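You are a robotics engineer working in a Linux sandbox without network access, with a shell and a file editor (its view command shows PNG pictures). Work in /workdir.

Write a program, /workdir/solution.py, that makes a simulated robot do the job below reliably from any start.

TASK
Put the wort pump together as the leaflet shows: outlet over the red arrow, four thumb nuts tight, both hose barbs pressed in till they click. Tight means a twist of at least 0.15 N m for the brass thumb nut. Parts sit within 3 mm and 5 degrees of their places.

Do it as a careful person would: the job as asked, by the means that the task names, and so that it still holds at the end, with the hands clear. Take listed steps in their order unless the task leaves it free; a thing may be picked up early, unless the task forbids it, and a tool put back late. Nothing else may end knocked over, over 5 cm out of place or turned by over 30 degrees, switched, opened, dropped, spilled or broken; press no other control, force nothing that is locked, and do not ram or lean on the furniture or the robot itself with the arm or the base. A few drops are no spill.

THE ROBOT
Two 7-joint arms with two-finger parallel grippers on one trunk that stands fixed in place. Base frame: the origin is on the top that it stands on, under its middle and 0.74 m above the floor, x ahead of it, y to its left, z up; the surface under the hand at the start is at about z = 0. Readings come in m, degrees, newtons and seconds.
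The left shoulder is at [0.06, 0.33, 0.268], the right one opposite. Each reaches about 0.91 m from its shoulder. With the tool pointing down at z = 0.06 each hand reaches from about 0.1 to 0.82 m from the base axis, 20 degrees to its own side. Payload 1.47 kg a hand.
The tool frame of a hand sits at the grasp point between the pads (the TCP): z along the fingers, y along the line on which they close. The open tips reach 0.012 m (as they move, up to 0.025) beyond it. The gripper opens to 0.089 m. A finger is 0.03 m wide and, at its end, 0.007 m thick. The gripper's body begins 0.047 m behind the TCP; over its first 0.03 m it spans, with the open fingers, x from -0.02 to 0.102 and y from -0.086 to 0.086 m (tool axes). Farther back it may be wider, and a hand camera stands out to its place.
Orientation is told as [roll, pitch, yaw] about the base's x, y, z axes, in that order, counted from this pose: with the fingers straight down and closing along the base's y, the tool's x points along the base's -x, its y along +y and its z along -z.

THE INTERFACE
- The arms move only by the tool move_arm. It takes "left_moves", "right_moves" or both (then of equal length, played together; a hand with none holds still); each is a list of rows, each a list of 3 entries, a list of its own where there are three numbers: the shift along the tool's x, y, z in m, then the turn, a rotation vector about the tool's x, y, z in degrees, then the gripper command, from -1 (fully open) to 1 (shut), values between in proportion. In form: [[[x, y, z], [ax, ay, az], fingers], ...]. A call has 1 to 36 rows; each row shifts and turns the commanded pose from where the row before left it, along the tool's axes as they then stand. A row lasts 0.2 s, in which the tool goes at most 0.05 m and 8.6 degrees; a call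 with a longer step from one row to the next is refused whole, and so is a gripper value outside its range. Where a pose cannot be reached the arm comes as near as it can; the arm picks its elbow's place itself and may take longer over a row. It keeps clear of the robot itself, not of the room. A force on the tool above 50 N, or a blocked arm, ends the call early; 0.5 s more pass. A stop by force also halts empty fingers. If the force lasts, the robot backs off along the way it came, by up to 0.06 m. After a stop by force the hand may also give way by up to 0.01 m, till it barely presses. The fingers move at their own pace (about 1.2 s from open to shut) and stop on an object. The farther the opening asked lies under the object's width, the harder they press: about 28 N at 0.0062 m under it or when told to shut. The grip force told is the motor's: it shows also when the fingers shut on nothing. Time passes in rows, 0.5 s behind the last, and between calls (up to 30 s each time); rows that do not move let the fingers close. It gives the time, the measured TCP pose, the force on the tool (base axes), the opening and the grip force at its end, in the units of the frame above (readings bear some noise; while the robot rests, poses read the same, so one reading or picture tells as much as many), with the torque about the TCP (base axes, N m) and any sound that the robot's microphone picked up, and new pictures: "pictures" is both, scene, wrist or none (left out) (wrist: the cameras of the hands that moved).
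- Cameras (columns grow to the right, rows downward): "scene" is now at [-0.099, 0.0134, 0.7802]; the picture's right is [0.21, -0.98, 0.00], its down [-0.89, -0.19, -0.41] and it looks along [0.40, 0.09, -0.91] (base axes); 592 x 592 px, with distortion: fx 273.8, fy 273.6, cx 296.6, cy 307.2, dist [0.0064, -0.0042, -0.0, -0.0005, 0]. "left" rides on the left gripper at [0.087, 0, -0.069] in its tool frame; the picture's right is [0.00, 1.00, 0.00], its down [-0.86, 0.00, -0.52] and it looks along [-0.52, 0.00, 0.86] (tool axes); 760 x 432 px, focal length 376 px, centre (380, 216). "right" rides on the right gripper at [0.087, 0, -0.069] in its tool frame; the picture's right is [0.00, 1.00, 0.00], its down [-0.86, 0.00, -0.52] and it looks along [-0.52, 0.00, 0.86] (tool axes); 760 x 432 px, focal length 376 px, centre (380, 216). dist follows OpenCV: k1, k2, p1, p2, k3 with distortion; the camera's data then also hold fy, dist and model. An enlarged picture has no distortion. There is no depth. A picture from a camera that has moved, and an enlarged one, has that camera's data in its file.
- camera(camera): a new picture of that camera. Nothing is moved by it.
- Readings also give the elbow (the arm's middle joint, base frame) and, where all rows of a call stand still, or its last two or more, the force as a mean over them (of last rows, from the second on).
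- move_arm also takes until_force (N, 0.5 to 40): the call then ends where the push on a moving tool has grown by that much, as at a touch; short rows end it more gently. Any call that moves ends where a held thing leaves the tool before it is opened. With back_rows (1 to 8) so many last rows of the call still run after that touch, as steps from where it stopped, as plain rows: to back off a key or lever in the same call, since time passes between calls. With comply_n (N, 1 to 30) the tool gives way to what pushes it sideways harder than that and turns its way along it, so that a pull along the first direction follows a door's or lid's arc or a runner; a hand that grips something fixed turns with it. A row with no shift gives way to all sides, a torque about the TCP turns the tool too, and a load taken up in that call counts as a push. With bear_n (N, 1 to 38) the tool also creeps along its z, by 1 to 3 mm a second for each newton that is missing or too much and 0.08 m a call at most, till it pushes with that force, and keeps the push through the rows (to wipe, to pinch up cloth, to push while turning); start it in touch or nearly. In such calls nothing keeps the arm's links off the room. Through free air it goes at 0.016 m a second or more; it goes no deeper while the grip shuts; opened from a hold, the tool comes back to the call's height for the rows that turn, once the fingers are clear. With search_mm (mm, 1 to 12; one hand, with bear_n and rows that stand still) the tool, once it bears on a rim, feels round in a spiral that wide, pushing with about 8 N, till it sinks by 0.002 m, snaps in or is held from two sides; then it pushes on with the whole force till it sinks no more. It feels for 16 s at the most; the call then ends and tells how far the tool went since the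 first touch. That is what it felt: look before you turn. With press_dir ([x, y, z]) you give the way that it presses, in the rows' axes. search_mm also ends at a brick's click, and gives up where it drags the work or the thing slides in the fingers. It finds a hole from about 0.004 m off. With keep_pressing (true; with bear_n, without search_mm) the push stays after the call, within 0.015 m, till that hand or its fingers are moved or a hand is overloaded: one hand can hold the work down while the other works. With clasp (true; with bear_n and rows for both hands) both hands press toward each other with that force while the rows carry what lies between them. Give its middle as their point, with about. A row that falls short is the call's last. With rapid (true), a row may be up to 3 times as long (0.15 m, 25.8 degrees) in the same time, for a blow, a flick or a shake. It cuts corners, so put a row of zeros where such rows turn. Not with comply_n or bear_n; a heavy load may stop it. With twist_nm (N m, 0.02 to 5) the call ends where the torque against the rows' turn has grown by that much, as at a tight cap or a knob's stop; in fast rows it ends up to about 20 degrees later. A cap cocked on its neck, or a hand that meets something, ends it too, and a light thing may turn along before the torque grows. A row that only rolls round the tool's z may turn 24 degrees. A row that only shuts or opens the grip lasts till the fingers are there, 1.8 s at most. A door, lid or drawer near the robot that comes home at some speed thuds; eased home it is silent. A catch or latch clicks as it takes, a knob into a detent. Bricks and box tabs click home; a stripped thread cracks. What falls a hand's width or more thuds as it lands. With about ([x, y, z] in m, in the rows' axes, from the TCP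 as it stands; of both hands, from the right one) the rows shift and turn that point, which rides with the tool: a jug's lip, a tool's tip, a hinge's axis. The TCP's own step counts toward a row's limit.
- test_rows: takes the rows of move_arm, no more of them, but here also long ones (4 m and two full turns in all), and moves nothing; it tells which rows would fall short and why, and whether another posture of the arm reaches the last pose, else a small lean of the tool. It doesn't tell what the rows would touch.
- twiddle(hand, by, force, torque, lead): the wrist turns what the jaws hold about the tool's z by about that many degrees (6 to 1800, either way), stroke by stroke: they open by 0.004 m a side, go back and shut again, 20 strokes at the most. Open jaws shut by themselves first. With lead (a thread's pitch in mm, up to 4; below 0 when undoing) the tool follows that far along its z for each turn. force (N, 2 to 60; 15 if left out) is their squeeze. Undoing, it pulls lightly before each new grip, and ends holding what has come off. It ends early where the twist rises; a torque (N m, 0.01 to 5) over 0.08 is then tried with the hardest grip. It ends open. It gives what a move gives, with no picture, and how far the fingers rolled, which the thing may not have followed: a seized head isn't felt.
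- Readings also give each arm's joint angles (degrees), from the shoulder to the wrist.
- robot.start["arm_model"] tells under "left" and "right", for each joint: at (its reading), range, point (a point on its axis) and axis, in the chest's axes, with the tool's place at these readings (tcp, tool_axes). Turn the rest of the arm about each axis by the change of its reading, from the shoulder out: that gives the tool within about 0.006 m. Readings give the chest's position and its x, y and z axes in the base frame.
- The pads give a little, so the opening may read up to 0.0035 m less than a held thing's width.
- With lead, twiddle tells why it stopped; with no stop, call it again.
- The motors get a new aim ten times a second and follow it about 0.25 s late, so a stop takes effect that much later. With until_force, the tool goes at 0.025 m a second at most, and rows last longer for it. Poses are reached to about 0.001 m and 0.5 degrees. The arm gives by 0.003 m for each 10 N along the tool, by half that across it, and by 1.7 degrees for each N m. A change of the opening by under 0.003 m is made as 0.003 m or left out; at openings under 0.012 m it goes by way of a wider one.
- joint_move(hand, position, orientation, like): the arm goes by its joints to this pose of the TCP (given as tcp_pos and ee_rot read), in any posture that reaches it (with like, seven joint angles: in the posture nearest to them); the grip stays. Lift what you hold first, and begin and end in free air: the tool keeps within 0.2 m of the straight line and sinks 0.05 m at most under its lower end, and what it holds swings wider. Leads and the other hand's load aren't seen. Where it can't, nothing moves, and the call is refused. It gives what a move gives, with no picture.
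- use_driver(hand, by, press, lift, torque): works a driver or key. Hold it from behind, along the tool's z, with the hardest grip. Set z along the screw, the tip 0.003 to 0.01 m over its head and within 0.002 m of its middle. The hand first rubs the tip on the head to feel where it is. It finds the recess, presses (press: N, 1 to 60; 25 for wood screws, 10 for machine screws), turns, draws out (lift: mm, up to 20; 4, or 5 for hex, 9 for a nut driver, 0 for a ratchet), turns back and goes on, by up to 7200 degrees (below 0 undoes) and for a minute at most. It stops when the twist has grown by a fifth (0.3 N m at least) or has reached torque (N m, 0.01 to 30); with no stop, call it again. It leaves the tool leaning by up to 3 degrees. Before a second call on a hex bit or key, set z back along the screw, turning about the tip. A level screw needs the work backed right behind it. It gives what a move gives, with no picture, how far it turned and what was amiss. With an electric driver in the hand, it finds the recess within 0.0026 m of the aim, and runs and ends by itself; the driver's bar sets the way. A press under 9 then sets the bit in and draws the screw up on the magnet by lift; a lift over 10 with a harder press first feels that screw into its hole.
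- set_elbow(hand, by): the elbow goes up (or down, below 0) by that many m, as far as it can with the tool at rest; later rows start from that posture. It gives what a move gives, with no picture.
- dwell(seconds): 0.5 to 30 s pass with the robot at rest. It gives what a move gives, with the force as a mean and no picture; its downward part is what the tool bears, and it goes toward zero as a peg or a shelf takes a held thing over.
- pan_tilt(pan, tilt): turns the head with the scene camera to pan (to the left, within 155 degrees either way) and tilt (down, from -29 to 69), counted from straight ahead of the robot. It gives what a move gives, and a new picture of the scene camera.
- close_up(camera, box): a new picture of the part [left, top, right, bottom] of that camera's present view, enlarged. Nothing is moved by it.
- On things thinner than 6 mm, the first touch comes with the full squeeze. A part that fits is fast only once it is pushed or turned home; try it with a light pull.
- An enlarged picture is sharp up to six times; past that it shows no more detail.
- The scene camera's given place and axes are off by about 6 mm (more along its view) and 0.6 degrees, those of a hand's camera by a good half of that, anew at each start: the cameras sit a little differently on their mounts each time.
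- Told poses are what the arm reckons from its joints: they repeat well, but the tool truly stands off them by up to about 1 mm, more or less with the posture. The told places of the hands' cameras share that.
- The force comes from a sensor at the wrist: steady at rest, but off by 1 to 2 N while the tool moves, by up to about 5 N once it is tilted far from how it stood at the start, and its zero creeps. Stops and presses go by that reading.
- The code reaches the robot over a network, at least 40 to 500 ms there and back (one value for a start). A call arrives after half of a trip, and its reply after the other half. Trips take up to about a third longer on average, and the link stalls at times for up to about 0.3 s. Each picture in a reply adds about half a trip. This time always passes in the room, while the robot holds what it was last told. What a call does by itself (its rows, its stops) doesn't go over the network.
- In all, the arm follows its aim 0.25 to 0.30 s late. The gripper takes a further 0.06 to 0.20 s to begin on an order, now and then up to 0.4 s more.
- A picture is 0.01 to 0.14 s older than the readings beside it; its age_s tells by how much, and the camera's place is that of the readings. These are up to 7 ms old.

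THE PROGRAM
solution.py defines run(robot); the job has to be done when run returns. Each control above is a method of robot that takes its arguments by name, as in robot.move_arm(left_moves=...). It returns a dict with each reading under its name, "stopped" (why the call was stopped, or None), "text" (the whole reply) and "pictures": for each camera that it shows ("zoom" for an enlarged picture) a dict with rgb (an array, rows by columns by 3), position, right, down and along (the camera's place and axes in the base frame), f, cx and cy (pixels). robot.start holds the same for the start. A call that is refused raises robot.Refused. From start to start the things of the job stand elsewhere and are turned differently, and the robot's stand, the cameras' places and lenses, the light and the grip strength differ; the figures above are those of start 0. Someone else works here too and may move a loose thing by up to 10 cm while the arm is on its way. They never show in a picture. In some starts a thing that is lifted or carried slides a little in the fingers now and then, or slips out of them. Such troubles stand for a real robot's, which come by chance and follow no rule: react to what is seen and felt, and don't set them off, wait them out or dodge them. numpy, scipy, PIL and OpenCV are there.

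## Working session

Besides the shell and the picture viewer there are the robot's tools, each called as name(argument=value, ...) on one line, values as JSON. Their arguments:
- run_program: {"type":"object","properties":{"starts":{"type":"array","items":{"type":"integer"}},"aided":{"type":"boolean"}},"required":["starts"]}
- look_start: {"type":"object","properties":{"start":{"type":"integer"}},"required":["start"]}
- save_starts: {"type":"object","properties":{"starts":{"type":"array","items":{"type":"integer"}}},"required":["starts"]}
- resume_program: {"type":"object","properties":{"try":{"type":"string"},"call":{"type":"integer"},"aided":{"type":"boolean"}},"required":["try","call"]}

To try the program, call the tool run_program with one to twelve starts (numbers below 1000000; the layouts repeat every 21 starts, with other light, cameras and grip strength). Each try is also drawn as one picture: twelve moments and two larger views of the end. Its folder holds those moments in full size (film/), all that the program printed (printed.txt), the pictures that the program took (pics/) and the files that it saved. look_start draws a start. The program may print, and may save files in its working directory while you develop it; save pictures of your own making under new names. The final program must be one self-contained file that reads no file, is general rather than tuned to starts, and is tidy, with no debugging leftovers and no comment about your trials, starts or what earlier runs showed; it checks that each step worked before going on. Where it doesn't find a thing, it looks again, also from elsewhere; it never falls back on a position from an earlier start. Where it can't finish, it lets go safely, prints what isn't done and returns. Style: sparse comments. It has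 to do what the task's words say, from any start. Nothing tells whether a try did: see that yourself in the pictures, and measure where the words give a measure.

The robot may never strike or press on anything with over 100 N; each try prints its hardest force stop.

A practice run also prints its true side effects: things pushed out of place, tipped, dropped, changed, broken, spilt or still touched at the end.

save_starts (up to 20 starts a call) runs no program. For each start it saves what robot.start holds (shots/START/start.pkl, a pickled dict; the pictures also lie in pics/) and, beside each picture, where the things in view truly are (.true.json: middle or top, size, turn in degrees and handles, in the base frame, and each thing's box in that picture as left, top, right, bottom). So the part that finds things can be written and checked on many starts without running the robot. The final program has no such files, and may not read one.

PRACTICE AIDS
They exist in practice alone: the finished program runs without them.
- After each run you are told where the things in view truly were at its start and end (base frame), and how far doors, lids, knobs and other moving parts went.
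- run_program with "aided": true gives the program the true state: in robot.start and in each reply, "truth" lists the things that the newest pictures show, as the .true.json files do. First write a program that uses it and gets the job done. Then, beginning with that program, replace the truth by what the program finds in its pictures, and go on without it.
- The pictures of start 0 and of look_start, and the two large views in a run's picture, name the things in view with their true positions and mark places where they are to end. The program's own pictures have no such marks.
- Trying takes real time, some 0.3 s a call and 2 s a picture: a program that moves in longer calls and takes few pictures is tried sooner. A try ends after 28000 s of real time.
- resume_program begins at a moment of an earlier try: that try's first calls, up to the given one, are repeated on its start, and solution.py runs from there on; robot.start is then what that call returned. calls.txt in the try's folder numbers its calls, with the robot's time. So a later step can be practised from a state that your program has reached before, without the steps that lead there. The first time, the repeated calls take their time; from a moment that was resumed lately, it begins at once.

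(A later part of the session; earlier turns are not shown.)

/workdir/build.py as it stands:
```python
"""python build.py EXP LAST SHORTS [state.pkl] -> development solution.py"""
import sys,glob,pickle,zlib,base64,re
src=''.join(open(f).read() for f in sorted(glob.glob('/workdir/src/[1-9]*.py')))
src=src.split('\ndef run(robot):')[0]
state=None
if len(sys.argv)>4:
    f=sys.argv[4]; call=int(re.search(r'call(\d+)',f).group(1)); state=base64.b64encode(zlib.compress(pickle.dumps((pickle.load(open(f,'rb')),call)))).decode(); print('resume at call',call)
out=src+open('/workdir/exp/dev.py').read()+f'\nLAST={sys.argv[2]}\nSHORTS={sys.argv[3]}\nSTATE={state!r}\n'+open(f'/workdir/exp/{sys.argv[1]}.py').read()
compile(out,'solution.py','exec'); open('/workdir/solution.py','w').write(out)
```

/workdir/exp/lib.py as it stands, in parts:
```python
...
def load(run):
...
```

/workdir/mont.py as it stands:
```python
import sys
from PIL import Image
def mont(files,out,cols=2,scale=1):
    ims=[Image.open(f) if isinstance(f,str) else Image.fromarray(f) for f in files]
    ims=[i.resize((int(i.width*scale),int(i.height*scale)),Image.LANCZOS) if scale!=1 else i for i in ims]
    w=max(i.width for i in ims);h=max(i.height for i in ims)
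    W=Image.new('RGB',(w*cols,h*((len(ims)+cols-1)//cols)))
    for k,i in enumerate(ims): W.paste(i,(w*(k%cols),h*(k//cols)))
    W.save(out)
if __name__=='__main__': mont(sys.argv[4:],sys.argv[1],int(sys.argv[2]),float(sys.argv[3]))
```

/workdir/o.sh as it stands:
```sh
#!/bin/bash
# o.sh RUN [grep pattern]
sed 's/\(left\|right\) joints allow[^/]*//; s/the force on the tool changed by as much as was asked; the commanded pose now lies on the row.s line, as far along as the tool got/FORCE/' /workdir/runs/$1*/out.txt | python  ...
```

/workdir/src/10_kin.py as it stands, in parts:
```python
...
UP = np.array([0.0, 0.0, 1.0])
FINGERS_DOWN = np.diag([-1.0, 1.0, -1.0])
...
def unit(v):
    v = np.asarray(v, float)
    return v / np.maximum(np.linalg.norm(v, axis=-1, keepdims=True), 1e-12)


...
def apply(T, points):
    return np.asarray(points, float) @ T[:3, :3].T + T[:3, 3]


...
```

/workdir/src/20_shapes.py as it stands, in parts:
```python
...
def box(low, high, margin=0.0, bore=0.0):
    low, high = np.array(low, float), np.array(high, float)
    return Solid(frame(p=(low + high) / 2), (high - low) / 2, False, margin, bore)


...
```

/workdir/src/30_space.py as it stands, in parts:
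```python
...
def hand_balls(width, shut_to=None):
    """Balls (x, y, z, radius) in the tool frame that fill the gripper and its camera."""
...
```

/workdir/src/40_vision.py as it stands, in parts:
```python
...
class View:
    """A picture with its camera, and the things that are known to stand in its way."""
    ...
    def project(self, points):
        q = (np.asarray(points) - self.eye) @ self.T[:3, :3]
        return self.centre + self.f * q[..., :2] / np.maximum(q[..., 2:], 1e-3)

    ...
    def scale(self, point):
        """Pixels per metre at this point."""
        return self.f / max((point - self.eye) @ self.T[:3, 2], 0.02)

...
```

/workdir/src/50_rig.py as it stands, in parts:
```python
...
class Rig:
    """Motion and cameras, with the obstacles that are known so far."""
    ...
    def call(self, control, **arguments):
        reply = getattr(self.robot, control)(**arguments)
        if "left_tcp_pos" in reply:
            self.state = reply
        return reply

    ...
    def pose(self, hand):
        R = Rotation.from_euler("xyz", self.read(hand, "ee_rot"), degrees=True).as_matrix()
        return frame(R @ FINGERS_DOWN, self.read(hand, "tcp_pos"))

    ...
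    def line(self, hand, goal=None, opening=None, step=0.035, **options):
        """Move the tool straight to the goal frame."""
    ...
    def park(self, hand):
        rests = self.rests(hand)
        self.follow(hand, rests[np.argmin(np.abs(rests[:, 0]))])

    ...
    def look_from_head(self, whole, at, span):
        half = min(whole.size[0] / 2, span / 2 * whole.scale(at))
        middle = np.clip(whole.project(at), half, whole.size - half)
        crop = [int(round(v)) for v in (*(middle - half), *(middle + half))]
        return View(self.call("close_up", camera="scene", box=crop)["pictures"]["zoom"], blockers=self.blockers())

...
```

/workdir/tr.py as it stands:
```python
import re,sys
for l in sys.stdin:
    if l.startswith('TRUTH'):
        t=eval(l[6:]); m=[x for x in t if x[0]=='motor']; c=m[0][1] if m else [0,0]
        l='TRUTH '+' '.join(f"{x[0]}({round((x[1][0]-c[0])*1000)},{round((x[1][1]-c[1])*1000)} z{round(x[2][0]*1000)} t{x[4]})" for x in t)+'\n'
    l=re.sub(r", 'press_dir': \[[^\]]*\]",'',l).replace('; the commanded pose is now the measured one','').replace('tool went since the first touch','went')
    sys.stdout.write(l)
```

View /tmp/m.png

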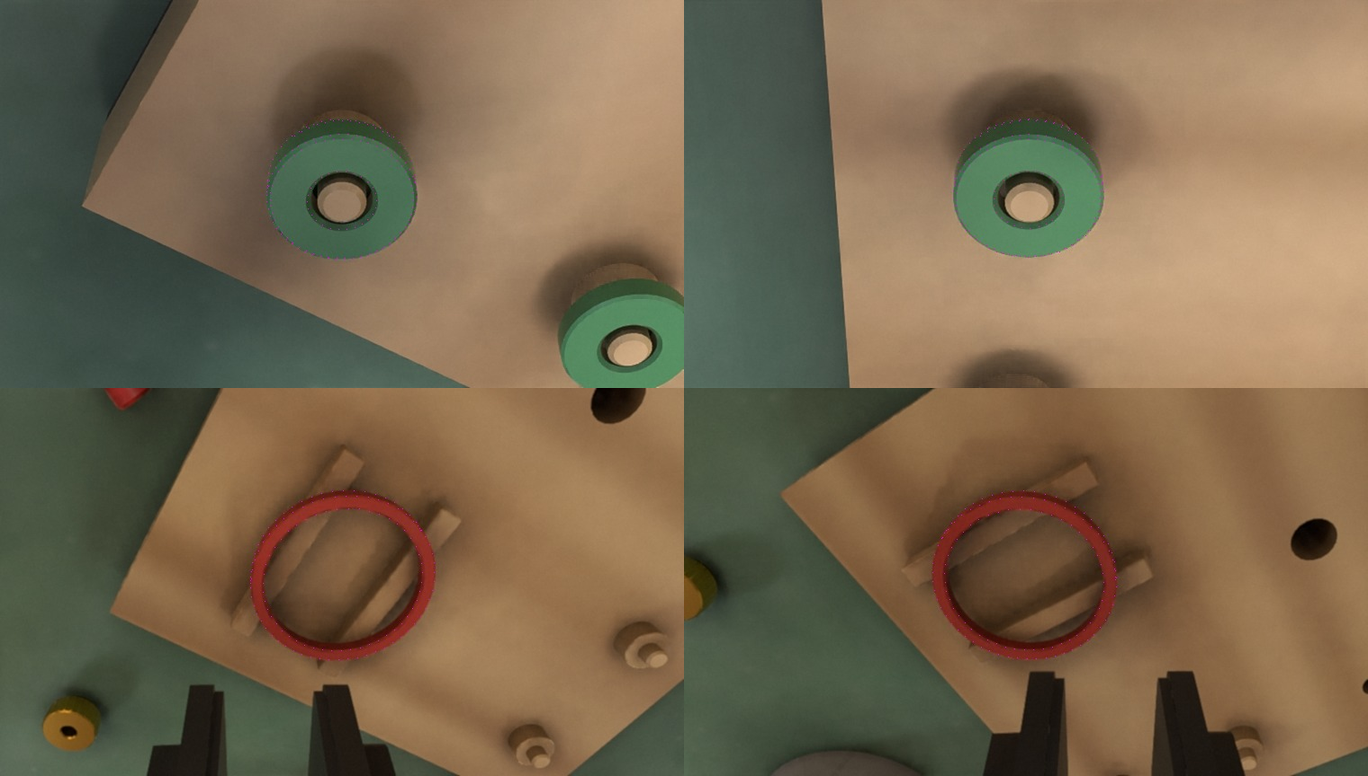

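```bash
cd /workdir; echo 112; grep -A22 -m1 'unsupported operand' runs/024_start112/out.txt | grep -E 'File|^    [a-z]' | tail -4; echo 111; ./o.sh 024_start111 '.' 220 | sed -n '/step 0/,/SETBACK/p' | grep -v -E 'close_up|camera' | tail -42
```

```text
112
  File "solution.py", line 1741, in persist
    return action(*arguments)
  File "solution.py", line 1762, in mount
    hand = self.fetch(step.kind, step.rest)
111
   41 move_ l t67.7 r131 [0.3288, 0.4484, 0.0694] [0.2, 0.0, -129.7] F [0.3, 0.0, -1.0] w 0.058 27.9  
   42 move_ l t69.0 r133 [0.3289, 0.4482, 0.1197] [0.2, -0.1, -129.7] F [0.2, 0.1, -0.9] w 0.058 27.4  
   43 joint l t70.9 r136 [0.2893, 0.2628, 0.3253] [-0.1, 0.1, -137.3] F [0.2, 0.2, -1.0] w 0.058 26.8  
   44 joint l t72.5 r139 [0.2104, 0.1639, 0.1918] [0.1, 0.3, -131.9] F [0.2, 0.2, -1.0] w 0.058 27.5  
in hand housing 0.79 0.78 shift [-0.4  0.1 -0.2] [-0.2  0.1 -0.2] turn [ 0.  -0.  -0.4] [ 0.1  0.3 -0.3]
pump 0.38 0.7 [-0.4  0.3 -0.8] 0.07
   47 move_ l t75.0 r146 [0.2099, 0.1644, 0.163] [0.0, 0.3, -132.4] F [0.2, 0.1, -0.9] w 0.058 27.3 {'until_force': 7} 
   48 move_ l t79.4 r153 [0.2105, 0.1645, 0.1174] [0.1, 0.3, -132.4] F [-0.2, -0.2, 0.6] w 0.058 27.5 {'until_force': 6} / stopped in row 17 (left hand): FORCE
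lowered housing [0.5 0.1 1. ] drop 0.0 True
   49 move_ l t80.8 r156 [0.2105, 0.1645, 0.1173] [0.1, 0.3, -132.4] F [0.3, 0.0, 0.4] w 0.0624 0.1  
   50 move_ l t82.5 r159 [0.2097, 0.1645, 0.1575] [0.2, 0.3, -132.4] F [0.0, -0.1, 0.0] w 0.0624 0.2  
   51 move_ l t83.4 r160 [0.2098, 0.1642, 0.1879] [0.2, 0.2, -132.4] F [0.4, 0.1, 0.3] w 0.0624 0.0  
pump 0.61 0.86 [0.8 0.6 1.4] 0.22
confirm housing [0.74, 0.75, 0.56, 0.4, 0.32, 0.26, 0.23, 0.17, 0.15, 0.13, 0.08, 0.06, 0.04, 0.04, 0.04, 0.05, 0.05, 0.03, 0.06, 0.07, 0.05, 0.03, 0.05, 0.04]
TRUTH motor(0,0 z0 t0) housing(-9,-10 z66 t0)
=== step 1 shaft real 161
plan shaft [ 0.13  -0.177  0.028] left lean 0 merit 1.23 False
   53 joint r t85.5 r164 [0.2339, -0.2289, 0.4558] [-0.1, 0.3, 111.6] F [-0.3, 0.2, 0.0] w 0.0888 0.0  
   54 joint l t87.9 r168 [0.1296, -0.1776, 0.1459] [0.2, 0.1, -119.9] F [0.0, 0.3, 0.4] w 0.0624 0.0  
   56 move_ l t90.3 r172 [0.13, -0.1772, 0.1462] [0.2, 0.1, -119.9] F [0.0, 0.3, 0.4] w 0.0179 0.1  
measure shaft 0.8 0.87 [ 0.1449 -0.1718  0.004 ] 0.0
   58 move_ l t91.5 r175 [0.1449, -0.1721, 0.1264] [0.2, 0.0, -119.9] F [0.3, 0.0, 0.5] w 0.0179 0.1  
   59 move_ l t93.5 r178 [0.1447, -0.1718, 0.0958] [0.1, 0.1, -119.9] F [0.0, -0.1, 0.5] w 0.0179 0.1 {'until_force': 7} 
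   60 move_ l t95.8 r181 [0.1449, -0.1718, 0.0657] [0.2, 0.1, -119.9] F [0.3, 0.1, 0.3] w 0.0179 0.0 {'until_force': 7} 
   61 move_ l t97.3 r184 [0.1449, -0.1717, 0.0656] [0.2, 0.1, -119.9] F [0.4, 0.1, 0.4] w 0.0081 28.1  
   62 move_ l t98.8 r188 [0.1449, -0.1718, 0.0962] [0.2, 0.0, -119.8] F [0.1, 0.0, 0.0] w 0.0081 28.0  
   63 move_ l t100.1 r191 [0.1448, -0.1712, 0.1461] [0.2, 0.1, -119.8] F [0.2, -0.1, -0.2] w 0.0081 27.8  
   64 joint r t101.3 r193 [0.2545, -0.2781, 0.4555] [0.1, -0.1, 98.2] F [-0.2, 0.2, 0.0] w 0.0888 0.1  
   65 joint l t102.6 r196 [0.1652, -0.1219, 0.2232] [0.2, 0.1, -119.8] F [0.0, 0.0, 0.1] w 0.0081 28.3  
   66 joint l t104.6 r201 [0.2105, 0.1646, 0.2058] [0.0, 0.0, -146.8] F [0.2, 0.1, 0.1] w 0.0081 27.6  
in hand shaft 0.81 0.77 shift [-0.2  0.1 -1. ] [-0.4  0.1 -0.3] turn [0. 0. 0.] [0.2 0.6 0. ]
pump 0.58 0.83 [ 0.6 -0.2  0. ] 0.18
   69 move_ l t108.4 r212 [0.2108, 0.1652, 0.1475] [0.0, 0.1, -146.8] F [0.1, 0.1, 0.4] w 0.0081 27.2 {'until_force': 7} 
   70 move_ l t110.2 r218 [0.2112, 0.1644, 0.137] [0.0, 0.0, -146.8] F [0.0, -0.1, 0.1] w 0.0081 27.6 {'until_force': 6} / stopped in row 6 (left hand): FORCE
lowered shaft [ 0.3 -0.2  6.4] drop 0.0 True
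   71 move_ l t127.9 r280 [0.2134, 0.1665, 0.1285] [0.5, 0.0, -147.8] F [-2.9, -1.7, 8.8] w 0.0081 28.1 {'bear_n': 9, 'search_mm': 3} / the left went: [0.0017, 0.0027, -0.002]
lowered shaft [ 2.5  1.9 -2.1] drop 0.0 True
   72 move_ l t129.4 r285 [0.2128, 0.1663, 0.1287] [0.5, -0.1, -147.8] F [-2.5, -1.9, 1.1] w 0.0133 0.0  
   73 move_ l t131.1 r288 [0.2123, 0.1674, 0.1627] [0.0, -0.2, -146.8] F [-1.9, -3.4, -1.8] w 0.0137 0.1  
   74 move_ l t132.1 r290 [0.2132, 0.1677, 0.1943] [0.1, 0.0, -146.8] F [0.5, -0.2, 0.3] w 0.0137 0.0  
pump 0.15 0.22 [-11.5  -6.    1.7] 0.34
SETBACK the pump is not where it was 
```

```bash
cd /workdir; ls runs/024_start111/ov | head -20; python mont.py /tmp/m.png 3 0.62 $(ls runs/024_start111/ov/*.jpg | sed -n '7,14p'); for s in 105 106 108 109 110 112 113 114 115 116 117; do echo -n "$s: "; ./o.sh 024_start$s 'lowered shaft' 100 | tr '\n' ' '; echo; done
```

```text
015_pump.jpg
018_pump.jpg
021_pump.jpg
023_pump.jpg
026_pump.jpg
028_pump.jpg
030_pump.jpg
032_pump.jpg
036_measure.jpg
045_load.jpg
046_pump.jpg
052_confirm.jpg
052_pump.jpg
057_measure.jpg
067_load.jpg
068_pump.jpg
075_pump.jpg
086_pump.jpg
096_pump.jpg
106_pump.jpg
105: lowered shaft [ 0.2 -1.4  7.6] drop 0.0 True lowered shaft [ 0.4 -2.6  0.4] drop 0.0 True 
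106: lowered shaft [ 0.7 -0.8 -0.2] drop 0.0 False 
108: lowered shaft [ 0.6  0.2 -0.8] drop 0.0 False 
109: lowered shaft [0.3 0.6 2.9] drop 0.0 True lowered shaft [1.3 2.9 0.7] drop 0.0 True 
110: lowered shaft [-0.  -0.2 -0.4] drop 0.0 True 
112: lowered shaft [-0.4 -0.2  5.9] drop 0.0 True lowered shaft [ 2.9 -1.3 -2.9] drop 0.0 True 
113: lowered shaft [ 1.2 -1.2  8.3] drop 0.0 True lowered shaft [ 0.6 -1.   0.9] drop 0.0 True 
114: lowered shaft [ 0.4  0.8 -0.1] drop 0.0 True 
115: lowered shaft [-0.1 -0.5  8.8] drop 0.003 True lowered shaft [ 2.5 -1.9 -1.1] drop 0.003 True 
116: lowered shaft [-0.3 -0.3  3.3] drop 0.003 False 
117: lowered shaft [-0.2  0.1  2.9] drop 0.003 False 
```

View /tmp/m.png

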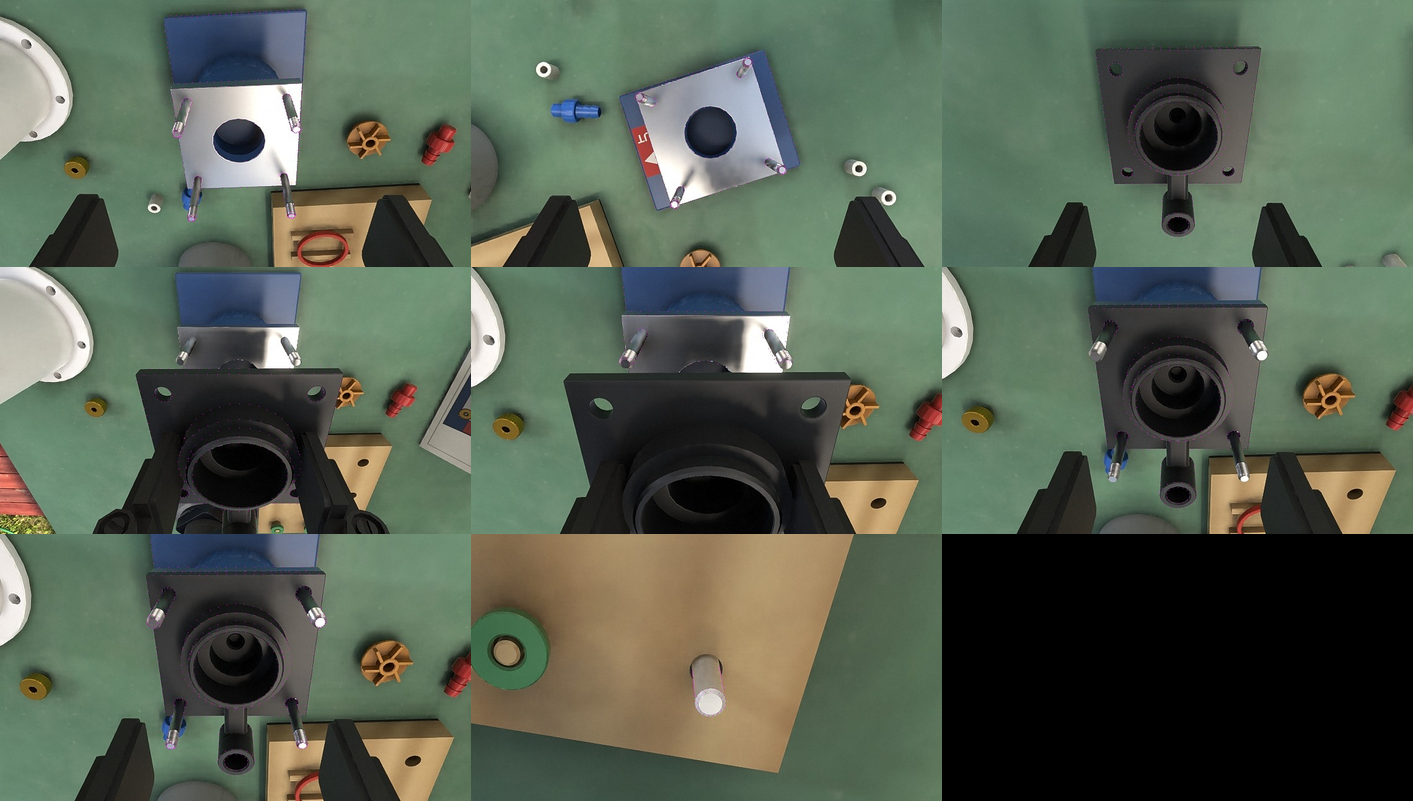

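```bash
cd /workdir; for s in 105 106 112 113 114 115 117; do echo == $s; ./o.sh 024_start$s '.' 175 | grep -v -E 'close_up|camera|pump' | grep -B3 -E 'left the tool|has left' | grep -E '^   ' | sed 's/ r[0-9]* \[/ [/; s/\] \[[^]]*\] F/] F/' | head -14; done
```

```text
== 105
   90 move_ l t148.4 [0.1196, -0.106, 0.0625] F [0.1, -0.1, 0.2] w 0.0213 27.9  
   91 move_ l t150.0 [0.1197, -0.1061, 0.0799] F [-0.7, 0.3, 0.0] w 0.0213 27.7  
   92 move_ l t151.4 [0.1197, -0.1058, 0.1297] F [0.0, -0.1, 0.3] w 0.0213 27.8  
   93 joint l t153.1 [0.1862, -0.0596, 0.1884] F [2.9, 1.0, 2.1] w 0.0 22.6  heard: thud / stopped (left hand): the held thing left the tool
== 106
   328 move_ r t427.6 [0.113, 0.1282, 0.03] F [0.5, -0.1, 0.0] w 0.0325 0.0 {'until_force': 7} 
   329 move_ r t428.8 [0.1126, 0.1291, 0.0308] F [0.5, -0.3, 1.0] w 0.0229 27.8  
   330 move_ r t430.0 [0.1125, 0.1287, 0.0489] F [-0.1, -0.2, 0.0] w 0.0229 0.3  
   331 move_ r t430.5 [0.1125, 0.1291, 0.0534] F [-0.1, -0.1, -0.2] w 0.0 19.2  / stopped in row 1 (right hand): the held thing left the tool
== 112
   27 move_ r t43.9 [0.4558, 0.2084, 0.0513] F [-0.6, -0.2, 0.0] w 0.0579 27.9  
   28 move_ r t45.3 [0.4556, 0.2079, 0.069] F [-0.6, 0.1, -1.3] w 0.0579 27.8  
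   29 move_ r t46.7 [0.4557, 0.2079, 0.1194] F [-0.5, 0.0, -1.5] w 0.0579 27.0  
   30 joint r t48.4 [0.3547, 0.1627, 0.2143] F [-3.5, -0.9, -1.4] w 0.0333 1.8  stopped (right hand): the held thing left the tool
   121 move_ l t232.6 [0.5612, 0.2531, 0.0342] F [-0.1, -0.2, 0.6] w 0.0399 27.4  
   122 move_ l t233.9 [0.5607, 0.253, 0.0524] F [0.1, -0.1, -0.3] w 0.0399 27.5  
   123 move_ l t235.3 [0.5612, 0.253, 0.102] F [0.1, -0.3, 0.0] w 0.0345 1.3  
   124 joint l t236.1 [0.5611, 0.253, 0.1019] F [0.1, -0.3, 0.1] w 0.0 14.1  stopped (left hand): the held thing left the tool
   164 move_ l t305.3 [0.0515, -0.1071, 0.1123] F [-0.3, -0.5, 0.1] w 0.0315 0.2  
   165 move_ l t307.3 [0.0464, -0.1023, 0.0827] F [-0.2, -0.5, 0.0] w 0.0315 0.0 {'until_force': 7} 
   166 move_ l t309.0 [0.0464, -0.1022, 0.0648] F [-0.1, -0.2, 0.0] w 0.0315 0.0 {'until_force': 7} 
   167 move_ l t311.0 [0.0494, -0.1026, 0.0681] F [-0.1, -0.6, 0.4] w 0.0 22.1  / stopped in row 1 (left hand): the held thing left the tool
== 113
   142 move_ l t235.0 [0.0921, -0.1134, 0.1127] F [-0.4, -0.2, -0.1] w 0.0316 0.0  
   143 move_ l t237.1 [0.086, -0.1145, 0.0828] F [-0.3, 0.0, 0.1] w 0.0316 0.1 {'until_force': 7} 
   144 move_ l t239.0 [0.0862, -0.1142, 0.0648] F [-0.3, 0.0, 0.1] w 0.0316 0.1 {'until_force': 7} 
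   145 move_ l t240.9 [0.0875, -0.1147, 0.0675] F [-0.2, 0.3, 0.8] w 0.0 22.4  / stopped in row 1 (left hand): the held thing left the tool
   154 move_ l t252.5 [0.0917, -0.1143, 0.1127] F [-0.4, -0.1, 0.1] w 0.032 0.2  
   155 move_ l t254.6 [0.0863, -0.1167, 0.0826] F [-0.2, 0.0, 0.1] w 0.032 0.0 {'until_force': 7} 
   156 move_ l t256.5 [0.0866, -0.117, 0.0656] F [-0.4, -0.1, 0.1] w 0.032 0.1 {'until_force': 7} 
   157 move_ l t258.8 [0.0884, -0.1177, 0.0674] F [0.2, -0.3, 0.6] w 0.0 21.6  / stopped in row 1 (left hand): the held thing left the tool
   213 move_ l t342.5 [0.2044, -0.0619, 0.0827] F [-0.2, -0.3, 0.0] w 0.0075 28.0  
   214 move_ l t344.0 [0.2046, -0.0622, 0.1327] F [-0.1, -0.3, -0.2] w 0.0075 27.8  
   215 joint l t345.7 [0.3308, 0.0012, 0.2581] F [-0.3, -0.1, -0.1] w 0.0072 28.1  
   216 joint l t346.8 [0.3318, 0.0024, 0.2579] F [1.0, 0.7, -0.3] w 0.0 22.6  stopped (left hand): the held thing left the tool
== 114
   146 move_ r t188.4 [0.3867, -0.327, 0.0643] F [-0.2, -0.2, 0.1] w 0.0189 0.0 {'until_force': 7} 
   147 move_ r t189.8 [0.3867, -0.327, 0.0643] F [-0.2, -0.1, 0.0] w 0.0088 28.1  
   148 move_ r t191.0 [0.3864, -0.3269, 0.0831] F [-0.2, -0.3, -0.1] w 0.0 22.2  
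   149 move_ r t191.6 [0.3863, -0.327, 0.0871] F [-0.4, -0.1, -0.3] w 0.0 22.6  / stopped in row 1 (right hand): the held thing left the tool
== 115
   38 move_ l t67.1 [0.6391, 0.2137, 0.0515] F [-0.1, -0.2, 0.0] w 0.058 27.5  
   39 move_ l t68.5 [0.6387, 0.2144, 0.0697] F [0.1, -0.2, -1.4] w 0.058 27.2  
   40 move_ l t69.9 [0.639, 0.214, 0.1191] F [-0.3, 0.0, -1.3] w 0.058 26.8  
   41 joint l t71.8 [0.4936, 0.0742, 0.2122] F [-2.0, -4.1, 1.7] w 0.0283 1.6  stopped (left hand): the held thing left the tool
== 117
    self.check_load(hand)
    ~~~~~~~~~~~~~~~^^^^^^
    raise Setback(f"the {kind} has left the {hand.name} hand")
    hand.hold.failures += not self.stale
    ^^^^^^^^^^^^^^^^^^
   89 joint l t143.6 [0.2777, 0.1204, 0.1569] F [1.5, -1.5, 3.2] w 0.0 22.7  stopped (left hand): the held thing left the tool
   110 move_ l t189.3 [0.0462, -0.1413, 0.065] F [0.1, -0.5, 0.0] w 0.0212 28.4  
   111 move_ l t190.7 [0.0467, -0.142, 0.0832] F [0.5, -0.5, 0.3] w 0.0212 28.3  
   112 move_ l t192.0 [0.057, -0.1414, 0.132] F [0.0, -0.3, -0.2] w 0.0212 27.8  
   113 joint l t193.7 [0.1971, -0.0499, 0.1964] F [7.3, 0.6, 3.0] w 0.0 22.8  stopped (left hand): the held thing left the tool
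```

```bash
cd /workdir; f(){ ./o.sh 024_start$1 '.' ${2:-190} | grep -v -E 'close_up|camera' | sed 's/ r[0-9]* \[/ [/; s/stopped in row \([0-9]*\) ([a-z]* hand)/row\1/'; }; f 106 | sed -n '/plan nut \[0.098/,/did not get/p' | sed -n '8,36p'; echo; f 106 | grep -A12 -m1 'plan sleeve \[0.144' | head -16
```

```text
   351 move_ r t458.1 [0.1024, 0.1217, 0.0789] [-0.2, -0.1, -59.9] F [0.2, -0.5, -0.1] w 0.0319 0.2  
   352 move_ r t459.9 [0.1026, 0.1215, 0.0488] [-0.1, -0.1, -59.9] F [0.2, 0.2, 0.3] w 0.0319 0.1 {'until_force': 7} 
   353 move_ r t461.5 [0.1029, 0.1209, 0.0308] [-0.1, 0.0, -60.0] F [-0.2, 0.2, 0.1] w 0.0319 0.0 {'until_force': 7} 
   354 move_ r t462.7 [0.1029, 0.121, 0.0307] [-0.1, 0.0, -60.0] F [-0.3, 0.2, 0.2] w 0.0241 27.5  
   355 move_ r t463.9 [0.1028, 0.1211, 0.0488] [-0.1, 0.0, -60.0] F [0.2, -0.2, -0.6] w 0.0241 28.0  
   356 move_ r t465.0 [0.1026, 0.1209, 0.0983] [-0.2, -0.1, -60.0] F [0.3, -0.7, -0.9] w 0.0241 27.3  
   357 joint r t466.3 [0.1465, 0.0908, 0.1643] [-0.1, 0.0, -60.0] F [0.0, -0.1, -0.1] w 0.0241 27.9  
   358 joint r t467.9 [0.2653, 0.1938, 0.2319] [-0.2, -0.2, -106.7] F [0.2, -0.2, -0.7] w 0.0241 27.8  
in hand nut 0.48 0.46 shift [-4.9  0.1 -3.3] [-1.3  0.1 -6.7] turn [0. 0. 0.] [ -0.1 -26.9   0. ]
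   360 joint r t468.9 [0.2656, 0.1942, 0.2252] [-0.2, -0.2, -106.6] F [0.0, 0.0, -0.3] w 0.0241 28.4  
in hand nut 0.52 0.51 shift [-3.5 -0.5  3.2] [-0.3 -0.3  0.2] turn [0. 0. 0.] [  0.  -22.2  -0. ]
pump 0.52 0.83 [0.4 0.1 0.3] 0.29
   363 move_ r t473.1 [0.2654, 0.1946, 0.161] [-0.2, -0.2, -106.7] F [0.0, -0.4, 0.9] w 0.0241 27.8 {'until_force': 7} / row14: FORCE
   364 move_ r t476.3 [0.2655, 0.1943, 0.2247] [-0.2, -0.1, -106.6] F [0.3, -0.2, -0.5] w 0.0241 27.1 {'until_force': 12} 
SETBACK the right hand did not get where it should: row14: FORCE 

plan sleeve [0.144 0.156 0.009] right lean 0 merit 1.42 False
   196 joint l t255.0 [0.201, 0.1871, 0.4551] [-0.1, 0.0, -117.1] F [-0.1, -0.1, -0.7] w 0.0264 0.0  
   197 joint l t256.6 [0.0592, 0.1292, 0.4553] [0.0, 0.0, -161.3] F [-0.4, -0.2, -0.3] w 0.0264 0.0  
   198 joint r t258.1 [0.2179, 0.0878, 0.2511] [0.3, 0.4, -91.5] F [-0.1, -0.1, -0.1] w 0.0191 0.0  
   199 joint r t259.2 [0.1454, 0.0908, 0.1366] [2.2, -2.2, -60.6] F [-0.2, -0.1, -0.1] w 0.0191 0.1  
   200 joint r t260.5 [0.1433, 0.1569, 0.098] [0.0, -0.2, -44.9] F [-0.8, 0.5, 0.1] w 0.0191 0.1  
   202 move_ r t261.9 [0.1438, 0.156, 0.0976] [0.1, 0.1, -45.0] F [-0.1, -0.2, 0.0] w 0.0244 0.0  
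measure sleeve 0.8 0.49 [0.152  0.1604 0.    ] 0.0
   204 move_ r t262.9 [0.1514, 0.1606, 0.0781] [0.1, 0.1, -44.9] F [-0.1, -0.2, 0.2] w 0.0244 0.0  
   205 move_ r t264.7 [0.1515, 0.1601, 0.0477] [0.1, 0.0, -45.0] F [0.3, -0.4, 0.2] w 0.0244 0.1 {'until_force': 7} 
   206 move_ r t266.2 [0.1519, 0.1598, 0.0294] [0.1, 0.0, -45.0] F [-0.2, -0.1, 0.2] w 0.0244 0.0 {'until_force': 7} 
   207 move_ r t267.6 [0.152, 0.16, 0.0293] [0.1, 0.0, -45.0] F [-0.1, -0.2, 0.3] w 0.0136 28.0  
   208 move_ r t268.8 [0.1519, 0.1598, 0.0477] [0.1, 0.0, -45.0] F [-0.1, 0.0, 0.0] w 0.0136 27.9  
```

```bash
cd /workdir; f(){ ./o.sh 024_start$1 '.' ${2:-190} | grep -v -E 'close_up|camera' | sed 's/ r[0-9]* \[/ [/; s/stopped in row \([0-9]*\) ([a-z]* hand)/row\1/'; }; f 108 | sed -n '/step 8/,$p' | grep -E 'plan|measure|SETB|until_f|resurv|w 0.0 ' | head -22; python - <<'E'
import pickle
L=pickle.load(open('/workdir/runs/024_start108/log.pkl','rb'))['log']
last=None
for i,e in enumerate(L):
    if e['truth']:
        s=[(t['centre'],t['tilt']) for t in e['truth'] if t['name']=='stud sleeve' and t['centre'][2]<0.05 and abs(t['centre'][1])<0.1]
        if s and s!=last and i>150: print(i+1,s); last=s
E
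```

```text
plan sleeve [ 0.163 -0.002  0.009] right lean 0 merit 1.45 False
measure sleeve 0.86 0.59 [ 0.1644 -0.0029  0.    ] 0.0
   201 move_ r t355.8 [0.165, -0.0032, 0.0479] [0.1, -0.1, -89.8] F [-0.2, 0.3, 0.2] w 0.0236 0.0 {'until_force': 7} 
   202 move_ r t357.8 [0.1647, -0.0028, 0.0294] [0.1, -0.1, -89.8] F [-0.2, 0.2, 0.2] w 0.0236 0.1 {'until_force': 7} 
   203 move_ r t359.6 [0.1647, -0.0026, 0.0297] [0.1, 0.0, -89.8] F [-0.1, 0.1, 0.2] w 0.0 22.8  
SETBACK the jaws did not close on the sleeve 
plan sleeve [ 0.164 -0.003  0.009] right lean 0 merit 1.53 False
SETBACK the sleeve is no longer there 
resurvey 0.77 [-0.     0.008 -0.   ] 0.2
plan sleeve [0.224 0.004 0.009] right lean 0 merit 1.52 False
measure sleeve 0.87 0.53 [0.2241 0.004  0.    ] 0.0
   227 move_ r t400.7 [0.2243, 0.0039, 0.0482] [0.1, 0.1, -15.1] F [-0.4, 0.1, 0.3] w 0.0239 0.1 {'until_force': 7} 
   228 move_ r t403.1 [0.2244, 0.0045, 0.0338] [0.0, -0.4, -15.3] F [-0.4, 0.0, 3.0] w 0.0239 0.0 {'until_force': 7} / row5: FORCE
SETBACK the right hand did not get where it should: row5: FORCE 
plan sleeve [0.224 0.004 0.009] right lean 0 merit 1.66 False
measure sleeve 0.88 0.57 [0.224  0.0038 0.    ] 0.0
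   236 move_ r t414.8 [0.2244, 0.004, 0.048] [0.0, 0.1, -29.8] F [-0.1, 0.1, 0.3] w 0.0239 0.1 {'until_force': 7} 
   237 move_ r t417.1 [0.2248, 0.0044, 0.0341] [0.2, -0.1, -29.9] F [0.2, -0.8, 2.1] w 0.0239 0.1 {'until_force': 7} / row5: FORCE
SETBACK the right hand did not get where it should: row5: FORCE 
plan sleeve [0.224 0.004 0.009] right lean 0 merit 1.82 False
measure sleeve 0.83 0.59 [0.2242 0.0041 0.    ] 0.0
   245 move_ r t428.8 [0.224, 0.0042, 0.0472] [-0.1, 0.0, -0.2] F [-0.2, 0.2, 0.1] w 0.0239 0.0 {'until_force': 7} 
152 [([0.164, -0.002, 0.009], 0)]
201 [([0.224, 0.004, 0.009], 0)]
```

```bash
cd /workdir; ls runs/024_start106/ov | tail -14 | tr '\n' ' '; python mont.py /tmp/m.png 3 0.62 runs/024_start106/ov/{350_measure,359_load,361_load}.jpg $(ls runs/024_start106/pics/*.png | tail -1) runs/024_start108/ov/{225_measure,243_measure}.jpg
```

```text
359_load.jpg 361_load.jpg 362_pump.jpg 365_load.jpg 366_pump.jpg 374_confirm.jpg 374_pump.jpg 376_confirm.jpg 376_pump.jpg 379_pump.jpg 388_pump.jpg 398_pump.jpg 406_pump.jpg 414_pump.jpg 
```

View /tmp/m.png

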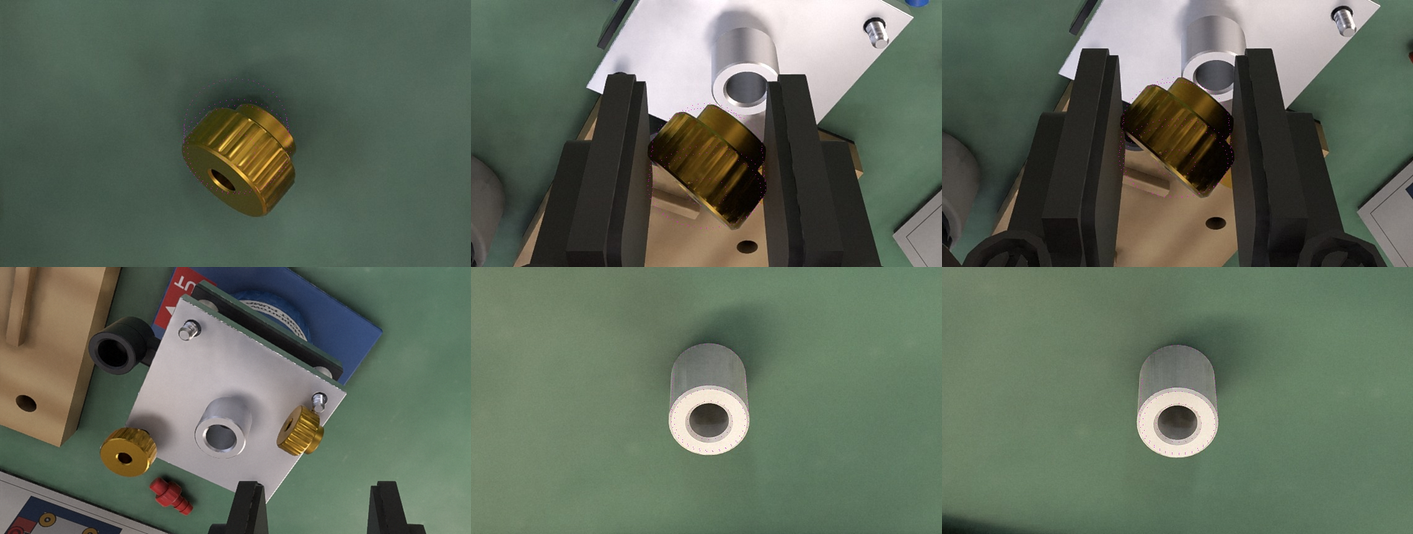

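```bash
cd /workdir; cat > /tmp/q.py <<'E'
import pickle,sys
L=pickle.load(open(f'/workdir/runs/{sys.argv[1]}/log.pkl','rb'))['log']
n=int(sys.argv[2]); seen={}
for e in L[:n]:
    if e['truth']:
        names={t['name'] for t in e['truth']}
        for k in names: seen[k]=[(t['centre'],t['yaw'],t['tilt']) for t in e['truth'] if t['name']==k]
for k,v in seen.items(): print(k,v)
print({k:v for k,v in L[n-1]['state'].items() if 'joint' in k or 'elbow' in k or 'torque' in k})
E
python /tmp/q.py 024_start108 228; ls runs/024_start108/pics | tail -4; python mont.py /tmp/m.png 2 0.9 $(ls runs/024_start108/pics/*.png | tail -2 | head -1) $(ls runs/024_start108/film/*.png | tail -1)
```

```text
pump cover [([0.463, 0.247, 0.014], 93.0, 0)]
stud sleeve [([0.383, -0.008, 0.103], -133.0, 0), ([0.224, 0.004, 0.009], 77.0, 0), ([0.225, -0.167, 0.009], 90.0, 0), ([0.299, -0.054, 0.103], -20.0, 0)]
brass thumb nut [([0.486, -0.542, 0.008], -83.0, 0), ([0.622, -0.31, 0.008], 39.0, 0), ([0.382, -0.165, 0.008], -94.0, 0)]
impeller [([0.342, -0.031, 0.095], -19.0, 0)]
pump housing [([0.327, -0.027, 0.091], 165.0, 0)]
ceramic shaft [([0.342, -0.031, 0.093], -60.0, 0)]
housing seal [([0.341, -0.031, 0.109], -1.0, 0)]
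thrust washer [([0.342, -0.032, 0.081], -91.0, 0), ([0.342, -0.032, 0.109], -38.0, 0)]
pump motor [([0.341, -0.031, 0.065], 164.0, 0)]
blue hose barb [([0.288, -0.355, 0.011], -52.0, 90)]
{'left_wrist_torque': [0.02, -0.04, -0.01], 'left_joint angles': [0.5, -44.9, -0.1, 115.0, -0.2, 110.0, -118.6], 'left_elbow': [-0.1101, 0.3321, 0.5129], 'right_wrist_torque': [-0.05, -0.18, -0.02], 'right_joint angles': [61.7, 5.0, 2.2, 149.3, -1.4, 25.7, -99.6], 'right_elbow': [0.095, -0.2609, 0.5549], "right joints allow a turn about the tool's z of": [280.0, -70.0]}
281_right.json
281_right.png
283_zoom.json
283_zoom.png
```

View /tmp/m.png

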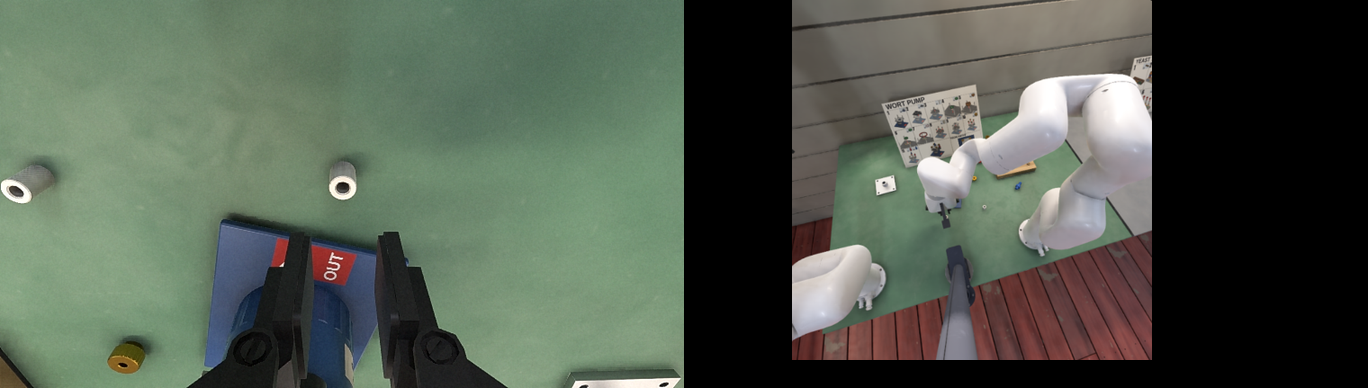

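```bash
cd /workdir; cat > exp/e8.py <<'E'
def run(robot):
    g=Rig(robot); h=g.hands[1]; o=g.hands[0]
    g.line(h,opening=0.024)
    g.room=[box((-1,-1,0),(1,1,0.15))]
    g.park(o)
    eye=np.array(robot.start['pictures']['scene']['position'])
    at=np.array([0.30,0.05,0.42]); ray=unit(at-eye)
    z=unit(np.cross(UP,ray))
    whole=View(g.call('pan_tilt',pan=0,tilt=45)['pictures']['scene'])
    for k,y in enumerate((ray,np.cross(z,ray))):
        R=np.c_[np.cross(y,z),y,z]
        a=Rotation.from_matrix(R@FINGERS_DOWN).as_euler('xyz',degrees=True)
        try: g.call('joint_move',hand='right',position=(at+0.09*z).tolist(),orientation=a.tolist())
        except robot.Refused as e: print(e); continue
        v=g.look_from_head(whole,at,0.36); T=g.pose(h); im=cv2.resize(v.rgb,None,fx=1.5,fy=1.5)
        for u in np.arange(-0.1,0.101,0.02):
            for w in np.arange(-0.22,0.03,0.02):
                p=(u,0,w) if k==0 else (0,u,w)
                cv2.circle(im,tuple(int(c) for c in v.project(apply(T,p))*1.5),2,(255,255,0) if abs(u)>1e-6 and abs(w)>1e-6 else (255,0,0),-1)
        for b in hand_balls(0.024):
            c=apply(T,b[:3]); cv2.circle(im,tuple(int(x) for x in v.project(c)*1.5),int(b[3]*v.scale(c)*1.5),(0,255,255),1)
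        cv2.imwrite(f'side{k}.png',im[...,::-1])
E
python build.py e8 0 '[]'
```

```text
(no output)
```

run_program(starts=[0], aided=true)

```text
start 0: the program ran to its end; ended at 14 s after 7 calls; force stops 0; side effects: none; picture: runs/025_start0/film.png
truly, at the start (base frame, m): pump motor middle [0.255, 0.157, 0.065], turned 21.0 degrees; pump housing middle [0.437, 0.231, 0.025], turned 52.0 degrees; thrust washer middle [0.12, -0.106, 0.039], turned -135.0 degrees; impeller middle [0.332, 0.41, 0.012], turned -127.0 degrees; thrust washer middle [0.081, -0.067, 0.039], turned -135.0 degrees; housing seal middle [0.177, -0.007, 0.039], turned -135.0 degrees; pump cover middle [0.47, 0.421, 0.014], turned -136.0 degrees; stud sleeve middle [0.513, 0.133, 0.009], turned -30.0 degrees; stud sleeve middle [0.312, 0.335, 0.009], turned 160.0 degrees; stud sleeve middle [0.21, 0.283, 0.009], turned 180.0 degrees; stud sleeve middle [0.654, 0.263, 0.009], turned -67.0 degrees; brass thumb nut middle [0.044, -0.171, 0.008], turned 159.0 degrees; brass thumb nut middle [0.347, 0.034, 0.008], turned 60.0 degrees; brass thumb nut middle [0.157, -0.244, 0.008], turned -118.0 degrees; brass thumb nut middle [-0.061, 0.092, 0.008], turned -137.0 degrees; blue hose barb middle [0.237, -0.164, 0.011], turned -10.0 degrees
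truly, at the end (base frame, m): pump motor middle [0.255, 0.157, 0.065], turned 21.0 degrees; pump housing middle [0.437, 0.231, 0.025], turned 52.0 degrees; thrust washer middle [0.12, -0.106, 0.039], turned -135.0 degrees; impeller middle [0.332, 0.41, 0.012], turned -127.0 degrees; thrust washer middle [0.081, -0.067, 0.039], turned -135.0 degrees; housing seal middle [0.177, -0.007, 0.039], turned -135.0 degrees; pump cover middle [0.47, 0.421, 0.014], turned -136.0 degrees; stud sleeve middle [0.513, 0.133, 0.009], turned -30.0 degrees; stud sleeve middle [0.312, 0.335, 0.009], turned 160.0 degrees; stud sleeve middle [0.21, 0.283, 0.009], turned 180.0 degrees; stud sleeve middle [0.654, 0.263, 0.009], turned -67.0 degrees; brass thumb nut middle [0.044, -0.171, 0.008], turned 159.0 degrees; brass thumb nut middle [0.347, 0.034, 0.008], turned 60.0 degrees; brass thumb nut middle [0.157, -0.244, 0.008], turned -118.0 degrees; brass thumb nut middle [-0.061, 0.092, 0.008], turned -137.0 degrees; blue hose barb middle [0.237, -0.164, 0.011], turned -10.0 degrees
```

```bash
cd /workdir; ls runs/025_start0/*.png; python mont.py /tmp/m.png 2 0.8 runs/025_start0/side*.png
```

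```text
runs/025_start0/film.png
runs/025_start0/side0.png
runs/025_start0/side1.png
```

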